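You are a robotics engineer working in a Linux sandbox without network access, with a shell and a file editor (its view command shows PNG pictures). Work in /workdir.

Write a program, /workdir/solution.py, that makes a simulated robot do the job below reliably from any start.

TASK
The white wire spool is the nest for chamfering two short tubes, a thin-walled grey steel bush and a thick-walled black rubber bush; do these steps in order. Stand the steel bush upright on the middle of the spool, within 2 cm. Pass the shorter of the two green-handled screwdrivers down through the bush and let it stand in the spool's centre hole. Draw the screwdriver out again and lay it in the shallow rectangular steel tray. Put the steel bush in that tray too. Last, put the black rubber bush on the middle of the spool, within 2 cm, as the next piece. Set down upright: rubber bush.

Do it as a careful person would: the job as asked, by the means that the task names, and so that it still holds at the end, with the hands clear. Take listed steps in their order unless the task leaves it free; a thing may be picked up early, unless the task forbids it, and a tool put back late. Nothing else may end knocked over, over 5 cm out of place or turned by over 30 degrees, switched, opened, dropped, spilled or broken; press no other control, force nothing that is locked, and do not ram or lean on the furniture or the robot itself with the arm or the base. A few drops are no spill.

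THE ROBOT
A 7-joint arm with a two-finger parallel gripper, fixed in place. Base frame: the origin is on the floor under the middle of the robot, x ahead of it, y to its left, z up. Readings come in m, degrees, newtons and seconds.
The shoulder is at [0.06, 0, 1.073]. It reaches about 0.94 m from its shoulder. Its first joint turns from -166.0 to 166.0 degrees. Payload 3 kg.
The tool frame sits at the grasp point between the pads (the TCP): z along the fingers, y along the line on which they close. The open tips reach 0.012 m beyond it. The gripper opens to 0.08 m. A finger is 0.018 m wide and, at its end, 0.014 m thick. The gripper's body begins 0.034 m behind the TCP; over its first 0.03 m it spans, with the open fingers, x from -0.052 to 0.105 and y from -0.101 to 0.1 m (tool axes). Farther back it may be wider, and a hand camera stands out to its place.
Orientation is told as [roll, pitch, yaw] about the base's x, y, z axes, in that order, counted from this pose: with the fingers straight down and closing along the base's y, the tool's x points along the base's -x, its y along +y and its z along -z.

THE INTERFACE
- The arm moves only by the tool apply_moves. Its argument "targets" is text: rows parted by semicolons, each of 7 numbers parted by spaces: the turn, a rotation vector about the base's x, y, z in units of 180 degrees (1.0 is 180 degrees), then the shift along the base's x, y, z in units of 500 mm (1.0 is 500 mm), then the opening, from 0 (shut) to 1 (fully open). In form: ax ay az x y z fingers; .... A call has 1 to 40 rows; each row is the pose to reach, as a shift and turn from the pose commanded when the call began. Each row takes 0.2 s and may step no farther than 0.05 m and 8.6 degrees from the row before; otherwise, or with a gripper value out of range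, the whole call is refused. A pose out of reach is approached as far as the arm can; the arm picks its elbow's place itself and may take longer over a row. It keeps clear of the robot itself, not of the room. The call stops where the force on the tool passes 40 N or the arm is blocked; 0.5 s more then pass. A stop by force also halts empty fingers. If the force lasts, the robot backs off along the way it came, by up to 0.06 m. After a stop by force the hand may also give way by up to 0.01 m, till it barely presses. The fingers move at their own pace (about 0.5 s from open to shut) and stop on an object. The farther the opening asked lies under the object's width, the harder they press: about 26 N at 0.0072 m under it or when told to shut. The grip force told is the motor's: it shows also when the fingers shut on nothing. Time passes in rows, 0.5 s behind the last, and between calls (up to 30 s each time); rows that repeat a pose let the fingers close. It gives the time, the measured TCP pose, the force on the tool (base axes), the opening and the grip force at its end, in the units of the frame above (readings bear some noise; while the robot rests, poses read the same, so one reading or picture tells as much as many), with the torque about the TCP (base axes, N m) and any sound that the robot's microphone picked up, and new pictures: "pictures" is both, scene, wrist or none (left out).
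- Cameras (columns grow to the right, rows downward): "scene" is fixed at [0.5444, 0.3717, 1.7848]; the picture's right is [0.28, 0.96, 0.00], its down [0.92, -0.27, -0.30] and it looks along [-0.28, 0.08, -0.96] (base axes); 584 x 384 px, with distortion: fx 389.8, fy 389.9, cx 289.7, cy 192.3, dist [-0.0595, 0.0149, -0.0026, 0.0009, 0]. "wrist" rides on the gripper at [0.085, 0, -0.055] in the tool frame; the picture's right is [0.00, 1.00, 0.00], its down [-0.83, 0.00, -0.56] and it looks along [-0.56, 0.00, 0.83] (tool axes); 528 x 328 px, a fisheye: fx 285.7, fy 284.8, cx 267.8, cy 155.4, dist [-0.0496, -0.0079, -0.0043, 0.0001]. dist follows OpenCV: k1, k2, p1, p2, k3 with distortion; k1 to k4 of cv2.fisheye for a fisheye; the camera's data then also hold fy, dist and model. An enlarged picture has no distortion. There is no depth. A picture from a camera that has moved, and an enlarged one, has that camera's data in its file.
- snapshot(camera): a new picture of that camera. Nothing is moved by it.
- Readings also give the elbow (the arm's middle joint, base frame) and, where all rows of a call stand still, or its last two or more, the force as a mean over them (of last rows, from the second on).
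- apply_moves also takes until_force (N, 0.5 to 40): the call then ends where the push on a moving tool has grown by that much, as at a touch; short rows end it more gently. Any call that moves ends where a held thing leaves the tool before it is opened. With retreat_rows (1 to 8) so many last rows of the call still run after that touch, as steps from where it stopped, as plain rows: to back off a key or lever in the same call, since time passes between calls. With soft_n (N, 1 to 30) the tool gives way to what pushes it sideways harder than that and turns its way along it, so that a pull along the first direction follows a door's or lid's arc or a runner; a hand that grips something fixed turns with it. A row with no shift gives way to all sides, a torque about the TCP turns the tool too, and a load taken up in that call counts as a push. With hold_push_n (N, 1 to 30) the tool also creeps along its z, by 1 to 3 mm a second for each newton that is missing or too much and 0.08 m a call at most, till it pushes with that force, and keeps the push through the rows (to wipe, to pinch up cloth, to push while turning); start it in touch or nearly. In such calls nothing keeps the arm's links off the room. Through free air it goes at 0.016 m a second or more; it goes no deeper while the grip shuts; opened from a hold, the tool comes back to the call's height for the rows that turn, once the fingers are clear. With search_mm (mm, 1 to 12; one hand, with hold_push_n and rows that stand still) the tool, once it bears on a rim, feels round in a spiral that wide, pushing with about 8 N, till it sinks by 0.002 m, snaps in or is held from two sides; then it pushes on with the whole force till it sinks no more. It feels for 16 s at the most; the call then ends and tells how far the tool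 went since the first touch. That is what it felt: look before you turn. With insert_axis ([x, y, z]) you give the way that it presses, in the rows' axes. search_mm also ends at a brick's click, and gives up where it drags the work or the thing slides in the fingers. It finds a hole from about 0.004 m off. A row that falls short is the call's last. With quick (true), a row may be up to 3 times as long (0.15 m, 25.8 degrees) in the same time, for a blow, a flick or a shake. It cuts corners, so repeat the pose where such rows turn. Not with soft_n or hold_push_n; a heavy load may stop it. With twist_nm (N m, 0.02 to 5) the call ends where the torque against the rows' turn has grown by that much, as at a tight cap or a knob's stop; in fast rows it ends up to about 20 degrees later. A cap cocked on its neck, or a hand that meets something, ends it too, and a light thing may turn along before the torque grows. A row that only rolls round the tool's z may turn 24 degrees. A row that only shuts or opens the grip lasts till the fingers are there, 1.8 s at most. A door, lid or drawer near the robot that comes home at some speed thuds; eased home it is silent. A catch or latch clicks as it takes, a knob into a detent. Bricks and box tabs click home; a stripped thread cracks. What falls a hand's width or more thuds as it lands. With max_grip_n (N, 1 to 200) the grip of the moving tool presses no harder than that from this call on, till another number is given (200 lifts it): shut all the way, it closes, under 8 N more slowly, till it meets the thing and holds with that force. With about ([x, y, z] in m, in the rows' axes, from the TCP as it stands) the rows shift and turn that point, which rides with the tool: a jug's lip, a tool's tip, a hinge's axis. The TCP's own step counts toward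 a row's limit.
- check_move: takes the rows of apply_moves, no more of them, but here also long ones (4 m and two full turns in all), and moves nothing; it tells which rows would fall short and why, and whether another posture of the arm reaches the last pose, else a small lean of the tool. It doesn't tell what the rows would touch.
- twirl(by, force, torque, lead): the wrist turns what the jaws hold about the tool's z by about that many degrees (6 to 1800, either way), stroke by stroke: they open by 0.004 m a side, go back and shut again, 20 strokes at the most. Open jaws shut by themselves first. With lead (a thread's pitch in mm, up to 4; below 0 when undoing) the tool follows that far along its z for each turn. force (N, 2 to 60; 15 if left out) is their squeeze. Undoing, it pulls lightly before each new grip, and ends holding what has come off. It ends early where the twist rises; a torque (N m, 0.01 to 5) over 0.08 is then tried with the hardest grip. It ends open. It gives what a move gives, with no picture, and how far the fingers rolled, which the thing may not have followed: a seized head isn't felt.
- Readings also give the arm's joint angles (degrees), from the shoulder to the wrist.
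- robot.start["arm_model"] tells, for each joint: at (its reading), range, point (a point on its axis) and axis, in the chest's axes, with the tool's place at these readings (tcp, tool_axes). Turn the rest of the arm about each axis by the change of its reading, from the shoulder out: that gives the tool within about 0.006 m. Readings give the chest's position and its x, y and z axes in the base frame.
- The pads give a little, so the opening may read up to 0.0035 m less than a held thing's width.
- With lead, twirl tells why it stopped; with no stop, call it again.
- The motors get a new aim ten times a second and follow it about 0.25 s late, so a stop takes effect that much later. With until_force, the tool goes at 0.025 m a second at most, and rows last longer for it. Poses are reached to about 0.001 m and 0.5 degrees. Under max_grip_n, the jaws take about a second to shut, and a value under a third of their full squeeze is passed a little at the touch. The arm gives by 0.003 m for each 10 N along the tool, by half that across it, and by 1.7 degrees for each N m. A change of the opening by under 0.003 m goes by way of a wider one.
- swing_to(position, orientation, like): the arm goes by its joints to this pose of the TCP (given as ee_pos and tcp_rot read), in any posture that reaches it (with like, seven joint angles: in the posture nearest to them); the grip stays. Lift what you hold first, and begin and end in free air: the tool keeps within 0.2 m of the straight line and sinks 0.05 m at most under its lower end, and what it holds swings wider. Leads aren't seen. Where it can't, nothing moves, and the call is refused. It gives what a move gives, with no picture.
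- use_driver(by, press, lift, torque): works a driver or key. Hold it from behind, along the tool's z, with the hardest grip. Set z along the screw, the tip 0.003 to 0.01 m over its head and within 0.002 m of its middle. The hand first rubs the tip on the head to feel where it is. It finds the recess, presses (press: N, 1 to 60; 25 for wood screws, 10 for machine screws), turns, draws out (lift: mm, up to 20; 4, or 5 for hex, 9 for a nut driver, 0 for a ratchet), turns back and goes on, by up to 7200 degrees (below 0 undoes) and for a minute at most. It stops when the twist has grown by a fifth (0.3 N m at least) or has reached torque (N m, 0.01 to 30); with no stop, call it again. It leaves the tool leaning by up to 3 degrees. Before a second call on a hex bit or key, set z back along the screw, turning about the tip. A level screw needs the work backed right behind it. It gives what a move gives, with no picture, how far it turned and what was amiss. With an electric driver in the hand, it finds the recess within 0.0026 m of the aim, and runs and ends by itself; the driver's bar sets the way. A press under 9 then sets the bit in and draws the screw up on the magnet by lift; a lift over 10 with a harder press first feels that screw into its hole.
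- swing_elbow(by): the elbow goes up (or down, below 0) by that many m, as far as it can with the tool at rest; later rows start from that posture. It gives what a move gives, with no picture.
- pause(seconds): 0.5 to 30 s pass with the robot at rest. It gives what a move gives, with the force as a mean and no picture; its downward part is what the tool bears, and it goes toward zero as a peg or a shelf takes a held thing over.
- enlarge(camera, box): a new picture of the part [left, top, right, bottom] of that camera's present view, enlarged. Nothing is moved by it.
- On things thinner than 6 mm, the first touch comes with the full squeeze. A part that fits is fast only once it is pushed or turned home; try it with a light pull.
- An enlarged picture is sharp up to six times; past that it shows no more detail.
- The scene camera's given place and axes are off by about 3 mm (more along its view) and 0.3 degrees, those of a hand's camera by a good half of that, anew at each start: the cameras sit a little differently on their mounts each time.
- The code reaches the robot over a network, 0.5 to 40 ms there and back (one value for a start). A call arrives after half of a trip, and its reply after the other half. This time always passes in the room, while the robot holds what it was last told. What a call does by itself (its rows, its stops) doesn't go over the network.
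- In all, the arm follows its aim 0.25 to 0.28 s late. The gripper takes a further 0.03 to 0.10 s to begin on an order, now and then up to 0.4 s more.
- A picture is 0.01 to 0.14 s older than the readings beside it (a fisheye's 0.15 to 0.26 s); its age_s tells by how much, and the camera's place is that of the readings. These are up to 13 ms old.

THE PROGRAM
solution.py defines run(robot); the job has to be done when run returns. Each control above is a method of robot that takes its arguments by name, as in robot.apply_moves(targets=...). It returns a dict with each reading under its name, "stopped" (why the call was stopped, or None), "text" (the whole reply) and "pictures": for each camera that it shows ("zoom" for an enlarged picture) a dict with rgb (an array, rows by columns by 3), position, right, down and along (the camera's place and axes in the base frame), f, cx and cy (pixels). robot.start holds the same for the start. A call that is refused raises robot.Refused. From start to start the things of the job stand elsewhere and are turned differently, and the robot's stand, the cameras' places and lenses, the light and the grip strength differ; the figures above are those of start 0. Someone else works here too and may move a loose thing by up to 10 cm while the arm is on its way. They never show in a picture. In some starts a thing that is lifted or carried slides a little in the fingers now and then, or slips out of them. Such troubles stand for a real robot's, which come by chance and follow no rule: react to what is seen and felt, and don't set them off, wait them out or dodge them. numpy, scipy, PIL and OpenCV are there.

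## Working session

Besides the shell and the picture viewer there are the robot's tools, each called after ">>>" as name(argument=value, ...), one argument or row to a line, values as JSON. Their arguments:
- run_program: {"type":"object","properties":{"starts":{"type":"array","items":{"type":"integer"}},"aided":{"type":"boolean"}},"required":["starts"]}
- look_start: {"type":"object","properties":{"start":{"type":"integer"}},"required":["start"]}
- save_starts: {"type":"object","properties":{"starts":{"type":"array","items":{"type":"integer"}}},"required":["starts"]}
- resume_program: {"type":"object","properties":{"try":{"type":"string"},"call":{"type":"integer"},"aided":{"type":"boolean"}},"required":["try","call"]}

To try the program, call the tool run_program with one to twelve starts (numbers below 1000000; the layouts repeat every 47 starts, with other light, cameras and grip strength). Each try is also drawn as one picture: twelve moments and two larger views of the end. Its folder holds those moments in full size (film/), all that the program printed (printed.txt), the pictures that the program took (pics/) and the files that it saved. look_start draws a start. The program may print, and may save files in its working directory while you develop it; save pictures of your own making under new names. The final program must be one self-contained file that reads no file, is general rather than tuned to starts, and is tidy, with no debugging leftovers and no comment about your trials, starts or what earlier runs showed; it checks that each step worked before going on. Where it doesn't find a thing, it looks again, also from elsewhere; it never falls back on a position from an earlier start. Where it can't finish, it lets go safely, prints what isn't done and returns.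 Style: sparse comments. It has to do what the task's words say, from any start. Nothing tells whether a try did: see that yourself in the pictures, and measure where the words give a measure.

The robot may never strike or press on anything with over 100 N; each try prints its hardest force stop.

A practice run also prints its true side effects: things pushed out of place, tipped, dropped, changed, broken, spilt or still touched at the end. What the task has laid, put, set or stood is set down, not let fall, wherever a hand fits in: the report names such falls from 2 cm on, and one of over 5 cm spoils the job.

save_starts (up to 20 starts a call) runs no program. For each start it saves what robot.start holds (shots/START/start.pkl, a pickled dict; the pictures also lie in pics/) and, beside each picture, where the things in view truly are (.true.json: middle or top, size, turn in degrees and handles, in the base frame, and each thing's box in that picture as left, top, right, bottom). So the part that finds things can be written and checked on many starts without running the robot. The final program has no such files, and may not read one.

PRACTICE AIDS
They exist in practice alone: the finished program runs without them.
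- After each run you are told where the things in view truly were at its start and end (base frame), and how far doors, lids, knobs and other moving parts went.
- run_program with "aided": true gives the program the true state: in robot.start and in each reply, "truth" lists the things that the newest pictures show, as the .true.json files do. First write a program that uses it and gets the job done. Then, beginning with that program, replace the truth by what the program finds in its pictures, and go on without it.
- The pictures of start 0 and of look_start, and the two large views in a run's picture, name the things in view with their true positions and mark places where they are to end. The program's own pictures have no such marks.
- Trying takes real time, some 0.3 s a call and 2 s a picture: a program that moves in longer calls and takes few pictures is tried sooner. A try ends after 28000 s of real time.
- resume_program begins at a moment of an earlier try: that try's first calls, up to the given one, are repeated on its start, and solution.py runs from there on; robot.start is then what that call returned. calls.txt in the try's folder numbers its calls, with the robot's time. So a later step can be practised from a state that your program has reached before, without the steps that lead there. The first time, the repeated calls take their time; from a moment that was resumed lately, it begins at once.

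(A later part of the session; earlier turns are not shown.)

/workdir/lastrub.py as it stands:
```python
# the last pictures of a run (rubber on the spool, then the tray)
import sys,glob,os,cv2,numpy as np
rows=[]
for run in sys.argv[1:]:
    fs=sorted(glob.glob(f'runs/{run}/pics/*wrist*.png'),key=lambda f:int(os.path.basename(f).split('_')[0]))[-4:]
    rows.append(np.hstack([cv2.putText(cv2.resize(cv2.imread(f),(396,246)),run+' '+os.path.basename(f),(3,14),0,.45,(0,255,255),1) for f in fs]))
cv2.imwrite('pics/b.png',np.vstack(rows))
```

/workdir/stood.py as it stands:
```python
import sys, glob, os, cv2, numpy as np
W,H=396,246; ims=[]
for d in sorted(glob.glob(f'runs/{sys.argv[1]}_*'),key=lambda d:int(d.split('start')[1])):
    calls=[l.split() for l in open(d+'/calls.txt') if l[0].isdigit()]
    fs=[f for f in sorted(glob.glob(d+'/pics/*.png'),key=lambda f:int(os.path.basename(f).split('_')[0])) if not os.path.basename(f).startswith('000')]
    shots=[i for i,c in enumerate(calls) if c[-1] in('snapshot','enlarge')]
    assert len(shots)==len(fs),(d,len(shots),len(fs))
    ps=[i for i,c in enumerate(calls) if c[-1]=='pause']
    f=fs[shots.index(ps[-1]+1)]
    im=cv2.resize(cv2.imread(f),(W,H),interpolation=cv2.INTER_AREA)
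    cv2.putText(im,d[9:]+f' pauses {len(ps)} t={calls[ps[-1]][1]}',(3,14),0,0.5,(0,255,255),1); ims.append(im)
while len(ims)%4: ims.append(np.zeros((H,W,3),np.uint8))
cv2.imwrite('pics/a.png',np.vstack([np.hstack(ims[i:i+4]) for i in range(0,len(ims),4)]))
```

View /workdir/pics/stood031.png

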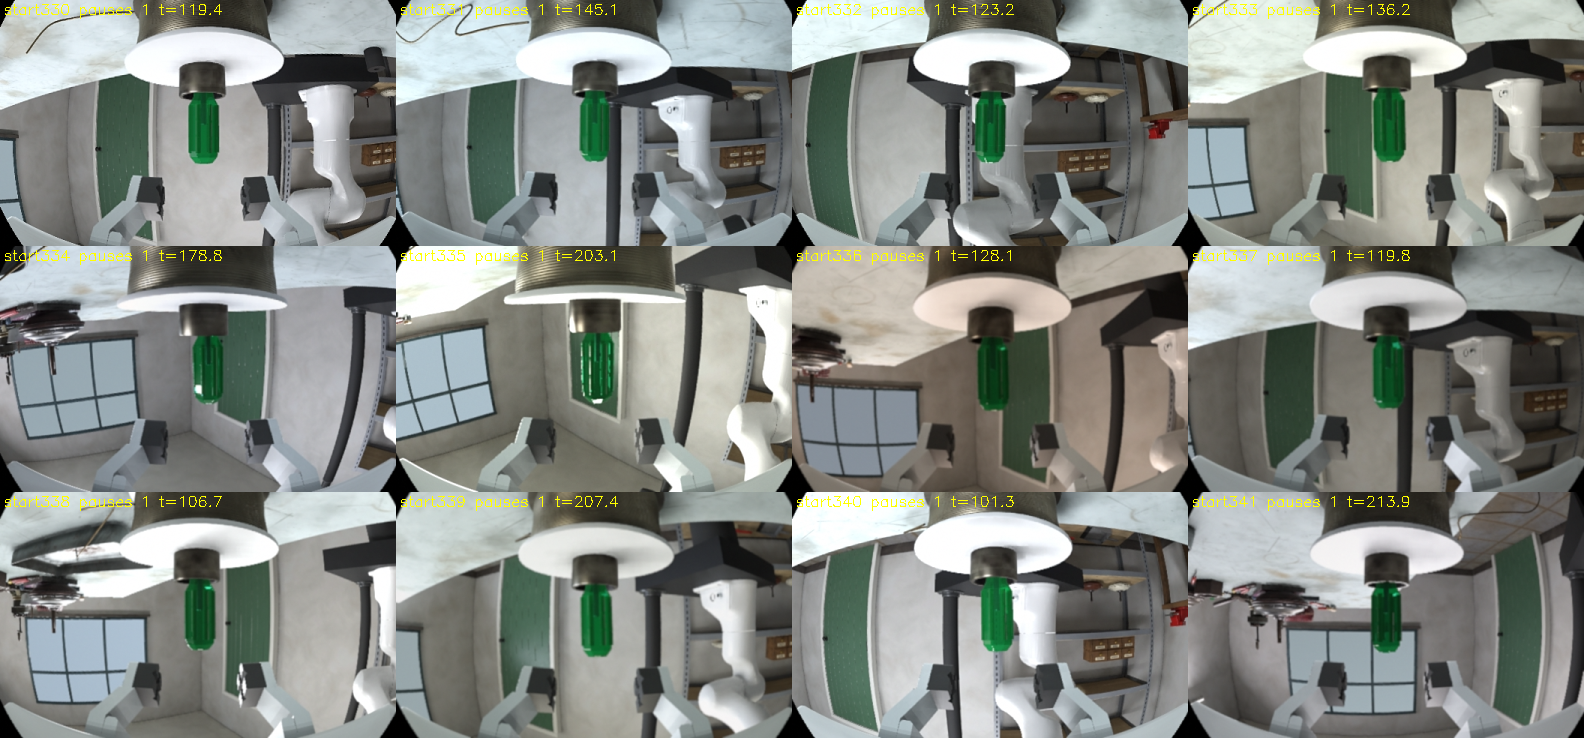

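>>> run_program(
  starts=[342,343,344,345,346,347,348,349,350,351,352,353],
)

```text
start 342: the program ran to its end; ended at 264 s after 182 calls; force stops 0; side effects: none; picture: runs/032_start342/film.png
truly, at the start (base frame, m): steel bush middle [0.589, 0.284, 0.77], turned -113.0 degrees; winding wire spool middle [0.52, 0.089, 0.788], turned 54.0 degrees; short screwdriver middle [0.499, 0.358, 0.77], turned 173.0 degrees; parts tray top [0.864, 0.122, 0.764], turned 90.0 degrees; hard rubber bush middle [0.512, -0.122, 0.773], turned -125.0 degrees
truly, at the end (base frame, m): steel bush middle [0.906, 0.126, 0.774], turned 37.0 degrees; winding wire spool middle [0.52, 0.089, 0.788], turned 54.0 degrees; short screwdriver middle [0.842, 0.125, 0.774], turned 91.0 degrees; parts tray top [0.864, 0.122, 0.764], turned 90.0 degrees; parts tray middle [0.864, 0.122, 0.772], turned 90.0 degrees; finned motor housing middle [1.092, 0.165, 0.827], turned 90.0 degrees; slot insulating paper middle [1.0, 0.038, 0.76], its own corners [[1.046, 0.023, 0.76], [1.005, 0.086, 0.76], [0.954, 0.053, 0.76], [0.995, -0.009, 0.76]], 100% lying open; leather wallet middle [1.028, -0.062, 0.774], turned 76.0 degrees; thin screwdriver middle [0.971, 0.326, 0.766], turned -143.0 degrees; plastic tub middle [0.85, -0.16, 0.803], turned 90.0 degrees; winding wire middle [0.561, 0.063, 0.766]; hexagonal pot middle [0.993, 0.415, 0.78], turned 96.0 degrees; combination pliers handle middle [0.919, 0.508, 0.767], turned to 0.0 degrees (shut 0.0, open 32.0); old fan top cover middle [1.153, 0.418, 0.817], turned 90.0 degrees
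truly, parts that move: combination pliers handle turns from 0 (shut) to 32 (open) degrees: 0 at the start, 0 to 0 on the way, 0 at the end

start 343: the program ran to its end; ended at 242 s after 181 calls; force stops 0; side effects: none; picture: runs/032_start343/film.png
truly, at the start (base frame, m): steel bush middle [0.583, 0.46, 0.77], turned 169.0 degrees; winding wire spool middle [0.589, 0.23, 0.788], turned 116.0 degrees; short screwdriver middle [0.46, 0.46, 0.77], turned -54.0 degrees; parts tray top [0.771, 0.046, 0.764], turned 89.0 degrees; hard rubber bush middle [0.582, 0.069, 0.773], turned -132.0 degrees
truly, at the end (base frame, m): steel bush middle [0.81, 0.003, 0.774], turned 17.0 degrees; winding wire spool middle [0.589, 0.231, 0.788], turned 117.0 degrees; short screwdriver middle [0.773, 0.04, 0.774], turned 89.0 degrees; parts tray top [0.771, 0.046, 0.764], turned 89.0 degrees; hard rubber bush middle [0.588, 0.231, 0.829], turned -100.0 degrees; parts tray middle [0.771, 0.046, 0.772], turned 89.0 degrees; winding wire middle [0.649, 0.249, 0.766]; slot insulating paper middle [0.95, -0.012, 0.76], its own corners [[0.996, -0.027, 0.76], [0.955, 0.036, 0.76], [0.904, 0.003, 0.76], [0.945, -0.059, 0.76]], 100% lying open; finned motor housing middle [1.042, 0.115, 0.827], turned 90.0 degrees; plastic tub middle [0.8, -0.21, 0.803], turned 90.0 degrees; thin screwdriver middle [0.921, 0.276, 0.766], turned -143.0 degrees; leather wallet middle [0.978, -0.112, 0.774], turned 76.0 degrees; hexagonal pot middle [0.943, 0.365, 0.78], turned 96.0 degrees; combination pliers handle middle [0.869, 0.458, 0.767], turned to 0.0 degrees (shut 0.0, open 32.0); combination pliers middle [0.851, 0.464, 0.767], turned -144.0 degrees
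truly, parts that move: combination pliers handle turns from 0 (shut) to 32 (open) degrees: 0 at the start, 0 to 0 on the way, 0 at the end; tare key slides from 0 (shut) to 2 (open) mm: -0 at the start, -0 to -0 on the way, -0 at the end

start 344: the program ran to its end; ended at 297 s after 199 calls; force stops 0; side effects: none; picture: runs/032_start344/film.png
truly, at the start (base frame, m): steel bush middle [0.198, 0.754, 0.77], turned -63.0 degrees; winding wire spool middle [0.154, 0.602, 0.787], turned -143.0 degrees; short screwdriver middle [-0.008, 0.761, 0.77], turned -86.0 degrees; parts tray top [0.387, 0.699, 0.764], turned 113.0 degrees; hard rubber bush middle [0.313, 0.433, 0.773], turned -106.0 degrees
truly, at the end (base frame, m): steel bush middle [0.439, 0.684, 0.774], turned -69.0 degrees; winding wire spool middle [0.154, 0.602, 0.787], turned -143.0 degrees; short screwdriver middle [0.388, 0.702, 0.774], turned 89.0 degrees; parts tray top [0.387, 0.699, 0.764], turned 113.0 degrees; hard rubber bush middle [0.152, 0.603, 0.828], turned -89.0 degrees; parts tray middle [0.387, 0.699, 0.772], turned 113.0 degrees; plastic tub middle [0.679, 0.523, 0.803], turned 135.0 degrees; slot insulating paper middle [0.645, 0.769, 0.76], its own corners [[0.688, 0.791, 0.76], [0.614, 0.806, 0.76], [0.602, 0.748, 0.76], [0.675, 0.732, 0.76]], 100% lying open; winding wire middle [0.182, 0.707, 0.776]; leather wallet middle [0.736, 0.718, 0.774], turned 121.0 degrees; finned motor housing middle [0.62, 0.924, 0.827], turned 135.0 degrees; thin screwdriver middle [0.421, 0.952, 0.766], turned -98.0 degrees
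truly, parts that move: combination pliers handle turns from 0 (shut) to 32 (open) degrees: 0 at the start, 0 to 0 on the way, 0 at the end; tare key slides from 0 (shut) to 2 (open) mm: -0 at the start, -0 to -0 on the way, -0 at the end

start 345: the program ran to its end; ended at 266 s after 191 calls; force stops 0; side effects: none; picture: runs/032_start345/film.png
truly, at the start (base frame, m): steel bush middle [0.421, 0.318, 0.77], turned 148.0 degrees; winding wire spool middle [0.585, 0.337, 0.788], turned 116.0 degrees; short screwdriver middle [0.474, 0.564, 0.77], turned 168.0 degrees; parts tray top [0.76, 0.057, 0.764], turned -170.0 degrees; hard rubber bush middle [0.55, 0.082, 0.773], turned -24.0 degrees
truly, at the end (base frame, m): steel bush middle [0.733, 0.007, 0.774], turned 87.0 degrees; winding wire spool middle [0.585, 0.337, 0.788], turned 117.0 degrees; short screwdriver middle [0.761, 0.053, 0.774], turned 11.0 degrees; parts tray top [0.76, 0.057, 0.764], turned -170.0 degrees; hard rubber bush middle [0.585, 0.336, 0.829], turned 5.0 degrees; parts tray middle [0.76, 0.057, 0.772], turned -170.0 degrees; plastic tub middle [0.8, -0.11, 0.803], turned 90.0 degrees; slot insulating paper middle [0.95, 0.088, 0.76], its own corners [[0.996, 0.073, 0.76], [0.955, 0.136, 0.76], [0.904, 0.103, 0.76], [0.945, 0.041, 0.76]], 100% lying open; leather wallet middle [0.978, -0.012, 0.774], turned 76.0 degrees; finned motor housing middle [1.042, 0.215, 0.827], turned 90.0 degrees; burnt fan stator middle [1.06, -0.17, 0.837], turned 110.0 degrees; rewound fan stator middle [0.85, -0.35, 0.837], turned 160.0 degrees; burnt fan bottom cover middle [1.06, -0.17, 0.778], turned 110.0 degrees; rewound fan bottom cover middle [0.85, -0.35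, 0.778], turned 160.0 degrees
truly, parts that move: combination pliers handle turns from 0 (shut) to 32 (open) degrees: 0 at the start, 0 to 0 on the way, 0 at the end; tare key slides from 0 (shut) to 2 (open) mm: -0 at the start, -0 to -0 on the way, -0 at the end

start 346: the program ran to its end; ended at 248 s after 180 calls; force stops 0; side effects: none; picture: runs/032_start346/film.png
truly, at the start (base frame, m): steel bush middle [0.057, 0.875, 0.77], turned 179.0 degrees; winding wire spool middle [0.326, 0.486, 0.787], turned -137.0 degrees; short screwdriver middle [0.026, 0.738, 0.77], turned 19.0 degrees; parts tray top [0.505, 0.723, 0.764], turned -3.0 degrees; hard rubber bush middle [0.559, 0.486, 0.773], turned 5.0 degrees
truly, at the end (base frame, m): steel bush middle [0.54, 0.679, 0.774], turned -63.0 degrees; winding wire spool middle [0.326, 0.486, 0.787], turned -137.0 degrees; short screwdriver middle [0.504, 0.722, 0.774], turned 22.0 degrees; parts tray top [0.505, 0.723, 0.764], turned -3.0 degrees; hard rubber bush middle [0.327, 0.485, 0.828], turned 20.0 degrees; parts tray middle [0.505, 0.723, 0.772], turned -3.0 degrees; winding wire middle [0.344, 0.594, 0.776]; plastic tub middle [0.714, 0.559, 0.803], turned 135.0 degrees; slot insulating paper middle [0.68, 0.805, 0.76], its own corners [[0.723, 0.826, 0.76], [0.65, 0.842, 0.76], [0.637, 0.783, 0.76], [0.711, 0.768, 0.76]], 100% lying open; leather wallet middle [0.771, 0.753, 0.774], turned 121.0 degrees; finned motor housing middle [0.655, 0.959, 0.827], turned 135.0 degrees; thin screwdriver middle [0.456, 0.988, 0.766], turned -98.0 degrees
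truly, parts that move: combination pliers handle turns from 0 (shut) to 32 (open) degrees: 0 at the start, 0 to 0 on the way, 0 at the end; tare key slides from 0 (shut) to 2 (open) mm: -0 at the start, -0 to -0 on the way, -0 at the end

start 347: the program ran to its end; ended at 296 s after 208 calls; force stops 0; side effects: none; picture: runs/032_start347/film.png
truly, at the start (base frame, m): steel bush middle [0.173, 0.556, 0.77], turned -173.0 degrees; winding wire spool middle [0.359, 0.541, 0.787], turned 23.0 degrees; short screwdriver middle [0.299, 0.663, 0.77], turned -132.0 degrees; parts tray top [0.573, 0.672, 0.764], turned 147.0 degrees; hard rubber bush middle [0.433, 0.468, 0.773], turned -56.0 degrees
truly, at the end (base frame, m): steel bush middle [0.545, 0.694, 0.774], turned -25.0 degrees; winding wire spool middle [0.359, 0.541, 0.787], turned 23.0 degrees; short screwdriver middle [0.594, 0.663, 0.774], turned 17.0 degrees; parts tray top [0.573, 0.672, 0.764], turned 147.0 degrees; hard rubber bush middle [0.359, 0.54, 0.828], turned -41.0 degrees; parts tray middle [0.573, 0.672, 0.772], turned 147.0 degrees; plastic tub middle [0.75, 0.523, 0.803], turned 135.0 degrees; slot insulating paper middle [0.716, 0.769, 0.76], its own corners [[0.758, 0.791, 0.76], [0.685, 0.806, 0.76], [0.673, 0.748, 0.76], [0.746, 0.732, 0.76]], 100% lying open; winding wire middle [0.271, 0.578, 0.794]; leather wallet middle [0.806, 0.718, 0.774], turned 121.0 degrees; finned motor housing middle [0.691, 0.924, 0.827], turned 135.0 degrees; thin screwdriver middle [0.491, 0.952, 0.766], turned -98.0 degrees
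truly, parts that move: combination pliers handle turns from 0 (shut) to 32 (open) degrees: 0 at the start, 0 to 0 on the way, 0 at the end

start 348: the program ran to its end; ended at 318 s after 222 calls; force stops 0; side effects: none; picture: runs/032_start348/film.png
truly, at the start (base frame, m): steel bush middle [0.509, 0.52, 0.77], turned -43.0 degrees; winding wire spool middle [0.207, 0.647, 0.787], turned 169.0 degrees; short screwdriver middle [0.31, 0.523, 0.77], turned -50.0 degrees; parts tray top [0.598, 0.684, 0.764], turned 137.0 degrees; hard rubber bush middle [0.495, 0.284, 0.773], turned -36.0 degrees
truly, at the end (base frame, m): steel bush middle [0.574, 0.705, 0.774], turned 80.0 degrees; winding wire spool middle [0.207, 0.647, 0.787], turned 169.0 degrees; short screwdriver middle [0.621, 0.662, 0.774], turned 7.0 degrees; parts tray top [0.598, 0.684, 0.764], turned 137.0 degrees; hard rubber bush middle [0.208, 0.648, 0.828], turned -6.0 degrees; parts tray middle [0.598, 0.684, 0.772], turned 137.0 degrees; winding wire middle [0.336, 0.693, 0.775]; slot insulating paper middle [0.751, 0.734, 0.76], its own corners [[0.794, 0.756, 0.76], [0.72, 0.771, 0.76], [0.708, 0.712, 0.76], [0.781, 0.697, 0.76]], 100% lying open; finned motor housing middle [0.726, 0.888, 0.827], turned 135.0 degrees; plastic tub middle [0.785, 0.488, 0.803], turned 135.0 degrees; leather wallet middle [0.842, 0.683, 0.774], turned 121.0 degrees; thin screwdriver middle [0.527, 0.917, 0.766], turned -98.0 degrees; hexagonal pot middle [0.479, 0.996, 0.78], turned 141.0 degrees; combination pliers handle middle [0.362, 1.009, 0.767], turned to 0.0 degrees (shut 0.0, open 32.0)
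truly, parts that move: combination pliers handle turns from 0 (shut) to 32 (open) degrees: 0 at the start, 0 to 0 on the way, 0 at the end
the hand met something above the short screwdriver; trying again

start 349: the program ran to its end; ended at 254 s after 171 calls; force stops 0; side effects: none; picture: runs/032_start349/film.png
truly, at the start (base frame, m): steel bush middle [0.277, 0.697, 0.77], turned 155.0 degrees; winding wire spool middle [0.378, 0.422, 0.787], turned -155.0 degrees; short screwdriver middle [0.157, 0.619, 0.77], turned -94.0 degrees; parts tray top [0.596, 0.647, 0.764], turned -65.0 degrees; hard rubber bush middle [0.368, 0.564, 0.773], turned 102.0 degrees
truly, at the end (base frame, m): steel bush middle [0.648, 0.634, 0.774], turned -46.0 degrees; winding wire spool middle [0.378, 0.422, 0.787], turned -155.0 degrees; short screwdriver middle [0.574, 0.639, 0.774], turned 116.0 degrees; parts tray top [0.596, 0.647, 0.764], turned -65.0 degrees; hard rubber bush middle [0.378, 0.423, 0.828], turned 86.0 degrees; parts tray middle [0.596, 0.647, 0.772], turned -65.0 degrees; plastic tub middle [0.785, 0.488, 0.803], turned 135.0 degrees; winding wire middle [0.438, 0.52, 0.776]; slot insulating paper middle [0.751, 0.734, 0.76], its own corners [[0.794, 0.756, 0.76], [0.72, 0.771, 0.76], [0.708, 0.712, 0.76], [0.781, 0.697, 0.76]], 100% lying open; leather wallet middle [0.842, 0.683, 0.774], turned 121.0 degrees; finned motor housing middle [0.726, 0.888, 0.827], turned 135.0 degrees; burnt fan stator middle [1.011, 0.629, 0.837], turned 155.0 degrees; thin screwdriver middle [0.527, 0.917, 0.766], turned -98.0 degrees; burnt fan bottom cover middle [1.011, 0.629, 0.778], turned 155.0 degrees
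truly, parts that move: combination pliers handle turns from 0 (shut) to 32 (open) degrees: 0 at the start, 0 to 0 on the way, 0 at the end; tare key slides from 0 (shut) to 2 (open) mm: -0 at the start, -0 to -0 on the way, -0 at the end

start 350: the program ran to its end; ended at 243 s after 180 calls; force stops 0; side effects: none; picture: runs/032_start350/film.png
truly, at the start (base frame, m): steel bush middle [0.263, 0.519, 0.77], turned 145.0 degrees; winding wire spool middle [0.382, 0.538, 0.789], turned 131.0 degrees; short screwdriver middle [0.144, 0.723, 0.77], turned 7.0 degrees; parts tray top [0.53, 0.672, 0.764], turned 135.0 degrees; hard rubber bush middle [0.276, 0.457, 0.773], turned -94.0 degrees; winding wire middle [0.39, 0.565, 0.768]; parts tray middle [0.53, 0.672, 0.772], turned 135.0 degrees
truly, at the end (base frame, m): steel bush middle [0.583, 0.677, 0.774], turned -79.0 degrees; winding wire spool middle [0.382, 0.538, 0.789], turned 131.0 degrees; short screwdriver middle [0.512, 0.658, 0.774], turned 135.0 degrees; parts tray top [0.53, 0.672, 0.764], turned 135.0 degrees; hard rubber bush middle [0.381, 0.538, 0.829], turned -112.0 degrees; parts tray middle [0.53, 0.672, 0.772], turned 135.0 degrees; plastic tub middle [0.714, 0.559, 0.803], turned 135.0 degrees; winding wire middle [0.391, 0.565, 0.768]; slot insulating paper middle [0.68, 0.805, 0.76], its own corners [[0.723, 0.826, 0.76], [0.65, 0.842, 0.76], [0.637, 0.783, 0.76], [0.711, 0.768, 0.76]], 100% lying open; leather wallet middle [0.771, 0.753, 0.774], turned 121.0 degrees; finned motor housing middle [0.655, 0.959, 0.827], turned 135.0 degrees; burnt fan stator middle [0.94, 0.7, 0.837], turned 155.0 degrees; burnt fan bottom cover middle [0.94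, 0.7, 0.778], turned 155.0 degrees; thin screwdriver middle [0.456, 0.988, 0.766], turned -98.0 degrees
truly, parts that move: combination pliers handle turns from 0 (shut) to 32 (open) degrees: 0 at the start, 0 to 0 on the way, 0 at the end

start 351: the program ran to its end; ended at 240 s after 179 calls; force stops 0; side effects: none; picture: runs/032_start351/film.png
truly, at the start (base frame, m): steel bush middle [0.137, 0.573, 0.77], turned 95.0 degrees; winding wire spool middle [0.312, 0.509, 0.788], turned 66.0 degrees; short screwdriver middle [0.076, 0.542, 0.77], turned -37.0 degrees; parts tray top [0.499, 0.62, 0.764], turned -48.0 degrees; hard rubber bush middle [0.363, 0.328, 0.773], turned 4.0 degrees; winding wire middle [0.35, 0.498, 0.765]
truly, at the end (base frame, m): steel bush middle [0.501, 0.674, 0.774], turned -119.0 degrees; winding wire spool middle [0.312, 0.509, 0.788], turned 66.0 degrees; short screwdriver middle [0.475, 0.647, 0.774], turned -22.0 degrees; parts tray top [0.499, 0.62, 0.764], turned -48.0 degrees; hard rubber bush middle [0.31, 0.509, 0.829], turned 33.0 degrees; parts tray middle [0.499, 0.62, 0.772], turned -48.0 degrees; slot insulating paper middle [0.609, 0.734, 0.76], its own corners [[0.652, 0.756, 0.76], [0.579, 0.771, 0.76], [0.567, 0.712, 0.76], [0.64, 0.697, 0.76]], 100% lying open; finned motor housing middle [0.585, 0.888, 0.827], turned 135.0 degrees; leather wallet middle [0.7, 0.683, 0.774], turned 121.0 degrees; plastic tub middle [0.643, 0.488, 0.803], turned 135.0 degrees; winding wire middle [0.35, 0.498, 0.765]; thin screwdriver middle [0.385, 0.917, 0.766], turned -98.0 degrees; burnt fan stator middle [0.87, 0.629, 0.837], turned 155.0 degrees; hexagonal pot middle [0.338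, 0.996, 0.78], turned 141.0 degrees; burnt fan bottom cover middle [0.87, 0.629, 0.778], turned 155.0 degrees
truly, parts that move: combination pliers handle turns from 0 (shut) to 32 (open) degrees: 0 at the start, 0 to 0 on the way, 0 at the end

start 352: the program ran to its end; ended at 353 s after 242 calls; force stops 0; side effects: none; picture: runs/032_start352/film.png
truly, at the start (base frame, m): steel bush middle [0.247, 0.513, 0.77], turned -57.0 degrees; winding wire spool middle [0.079, 0.629, 0.787], turned -171.0 degrees; short screwdriver middle [-0.003, 0.747, 0.77], turned -160.0 degrees; parts tray top [0.429, 0.661, 0.764], turned 173.0 degrees; hard rubber bush middle [0.332, 0.395, 0.773], turned -105.0 degrees; winding wire middle [0.162, 0.71, 0.776]
truly, at the end (base frame, m): steel bush middle [0.394, 0.629, 0.774], turned -116.0 degrees; winding wire spool middle [0.079, 0.629, 0.787], turned -171.0 degrees; short screwdriver middle [0.436, 0.66, 0.774], turned -31.0 degrees; parts tray top [0.429, 0.661, 0.764], turned 173.0 degrees; hard rubber bush middle [0.078, 0.628, 0.828], turned -76.0 degrees; parts tray middle [0.429, 0.661, 0.772], turned 173.0 degrees; slot insulating paper middle [0.609, 0.734, 0.76], its own corners [[0.652, 0.756, 0.76], [0.579, 0.771, 0.76], [0.567, 0.712, 0.76], [0.64, 0.697, 0.76]], 100% lying open; winding wire middle [0.162, 0.71, 0.776]; plastic tub middle [0.643, 0.488, 0.803], turned 135.0 degrees; finned motor housing middle [0.585, 0.888, 0.827], turned 135.0 degrees; leather wallet middle [0.7, 0.683, 0.774], turned 121.0 degrees; thin screwdriver middle [0.385, 0.917, 0.766], turned -98.0 degrees; hexagonal pot middle [0.338, 0.996, 0.78], turned 141.0 degrees
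truly, parts that move: combination pliers handle turns from 0 (shut) to 32 (open) degrees: 0 at the start, 0 to 0 on the way, 0 at the end; tare key slides from 0 (shut) to 2 (open) mm: -0 at the start, -0 to -0 on the way, -0 at the end
the short screwdriver slipped out of the fingers; trying again

start 353: the program ran to its end; ended at 268 s after 198 calls; force stops 0; side effects: none; picture: runs/032_start353/film.png
truly, at the start (base frame, m): steel bush middle [0.173, 0.8, 0.77], turned 151.0 degrees; winding wire spool middle [0.467, 0.471, 0.787], turned 161.0 degrees; short screwdriver middle [0.244, 0.621, 0.77], turned -46.0 degrees; parts tray top [0.548, 0.713, 0.764], turned -137.0 degrees; hard rubber bush middle [0.632, 0.293, 0.773], turned -67.0 degrees; winding wire middle [0.531, 0.528, 0.778]
truly, at the end (base frame, m): steel bush middle [0.517, 0.635, 0.774], turned 60.0 degrees; winding wire spool middle [0.467, 0.471, 0.787], turned 161.0 degrees; short screwdriver middle [0.542, 0.716, 0.774], turned 43.0 degrees; parts tray top [0.545, 0.71, 0.764], turned -137.0 degrees; hard rubber bush middle [0.467, 0.469, 0.828], turned -39.0 degrees; winding wire middle [0.531, 0.528, 0.778]; parts tray middle [0.545, 0.71, 0.772], turned -137.0 degrees; slot insulating paper middle [0.751, 0.734, 0.76], its own corners [[0.794, 0.756, 0.76], [0.72, 0.771, 0.76], [0.708, 0.712, 0.76], [0.781, 0.697, 0.76]], 100% lying open; finned motor housing middle [0.726, 0.888, 0.827], turned 135.0 degrees; plastic tub middle [0.785, 0.488, 0.803], turned 135.0 degrees; thin screwdriver middle [0.527, 0.917, 0.766], turned -98.0 degrees; leather wallet middle [0.842, 0.683, 0.774], turned 121.0 degrees; hexagonal pot middle [0.479,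 0.996, 0.78], turned 141.0 degrees
truly, parts that move: combination pliers handle turns from 0 (shut) to 32 (open) degrees: 0 at the start, 0 to 0 on the way, 0 at the end; tare key slides from 0 (shut) to 2 (open) mm: -0 at the start, -0 to -0 on the way, -0 at the end
```

```bash
cd /workdir && python stood.py 032 && cp pics/a.png pics/stood032.png; python lastrub.py 032_start342 032_start353 032_start348
```

```text
(no output)
```

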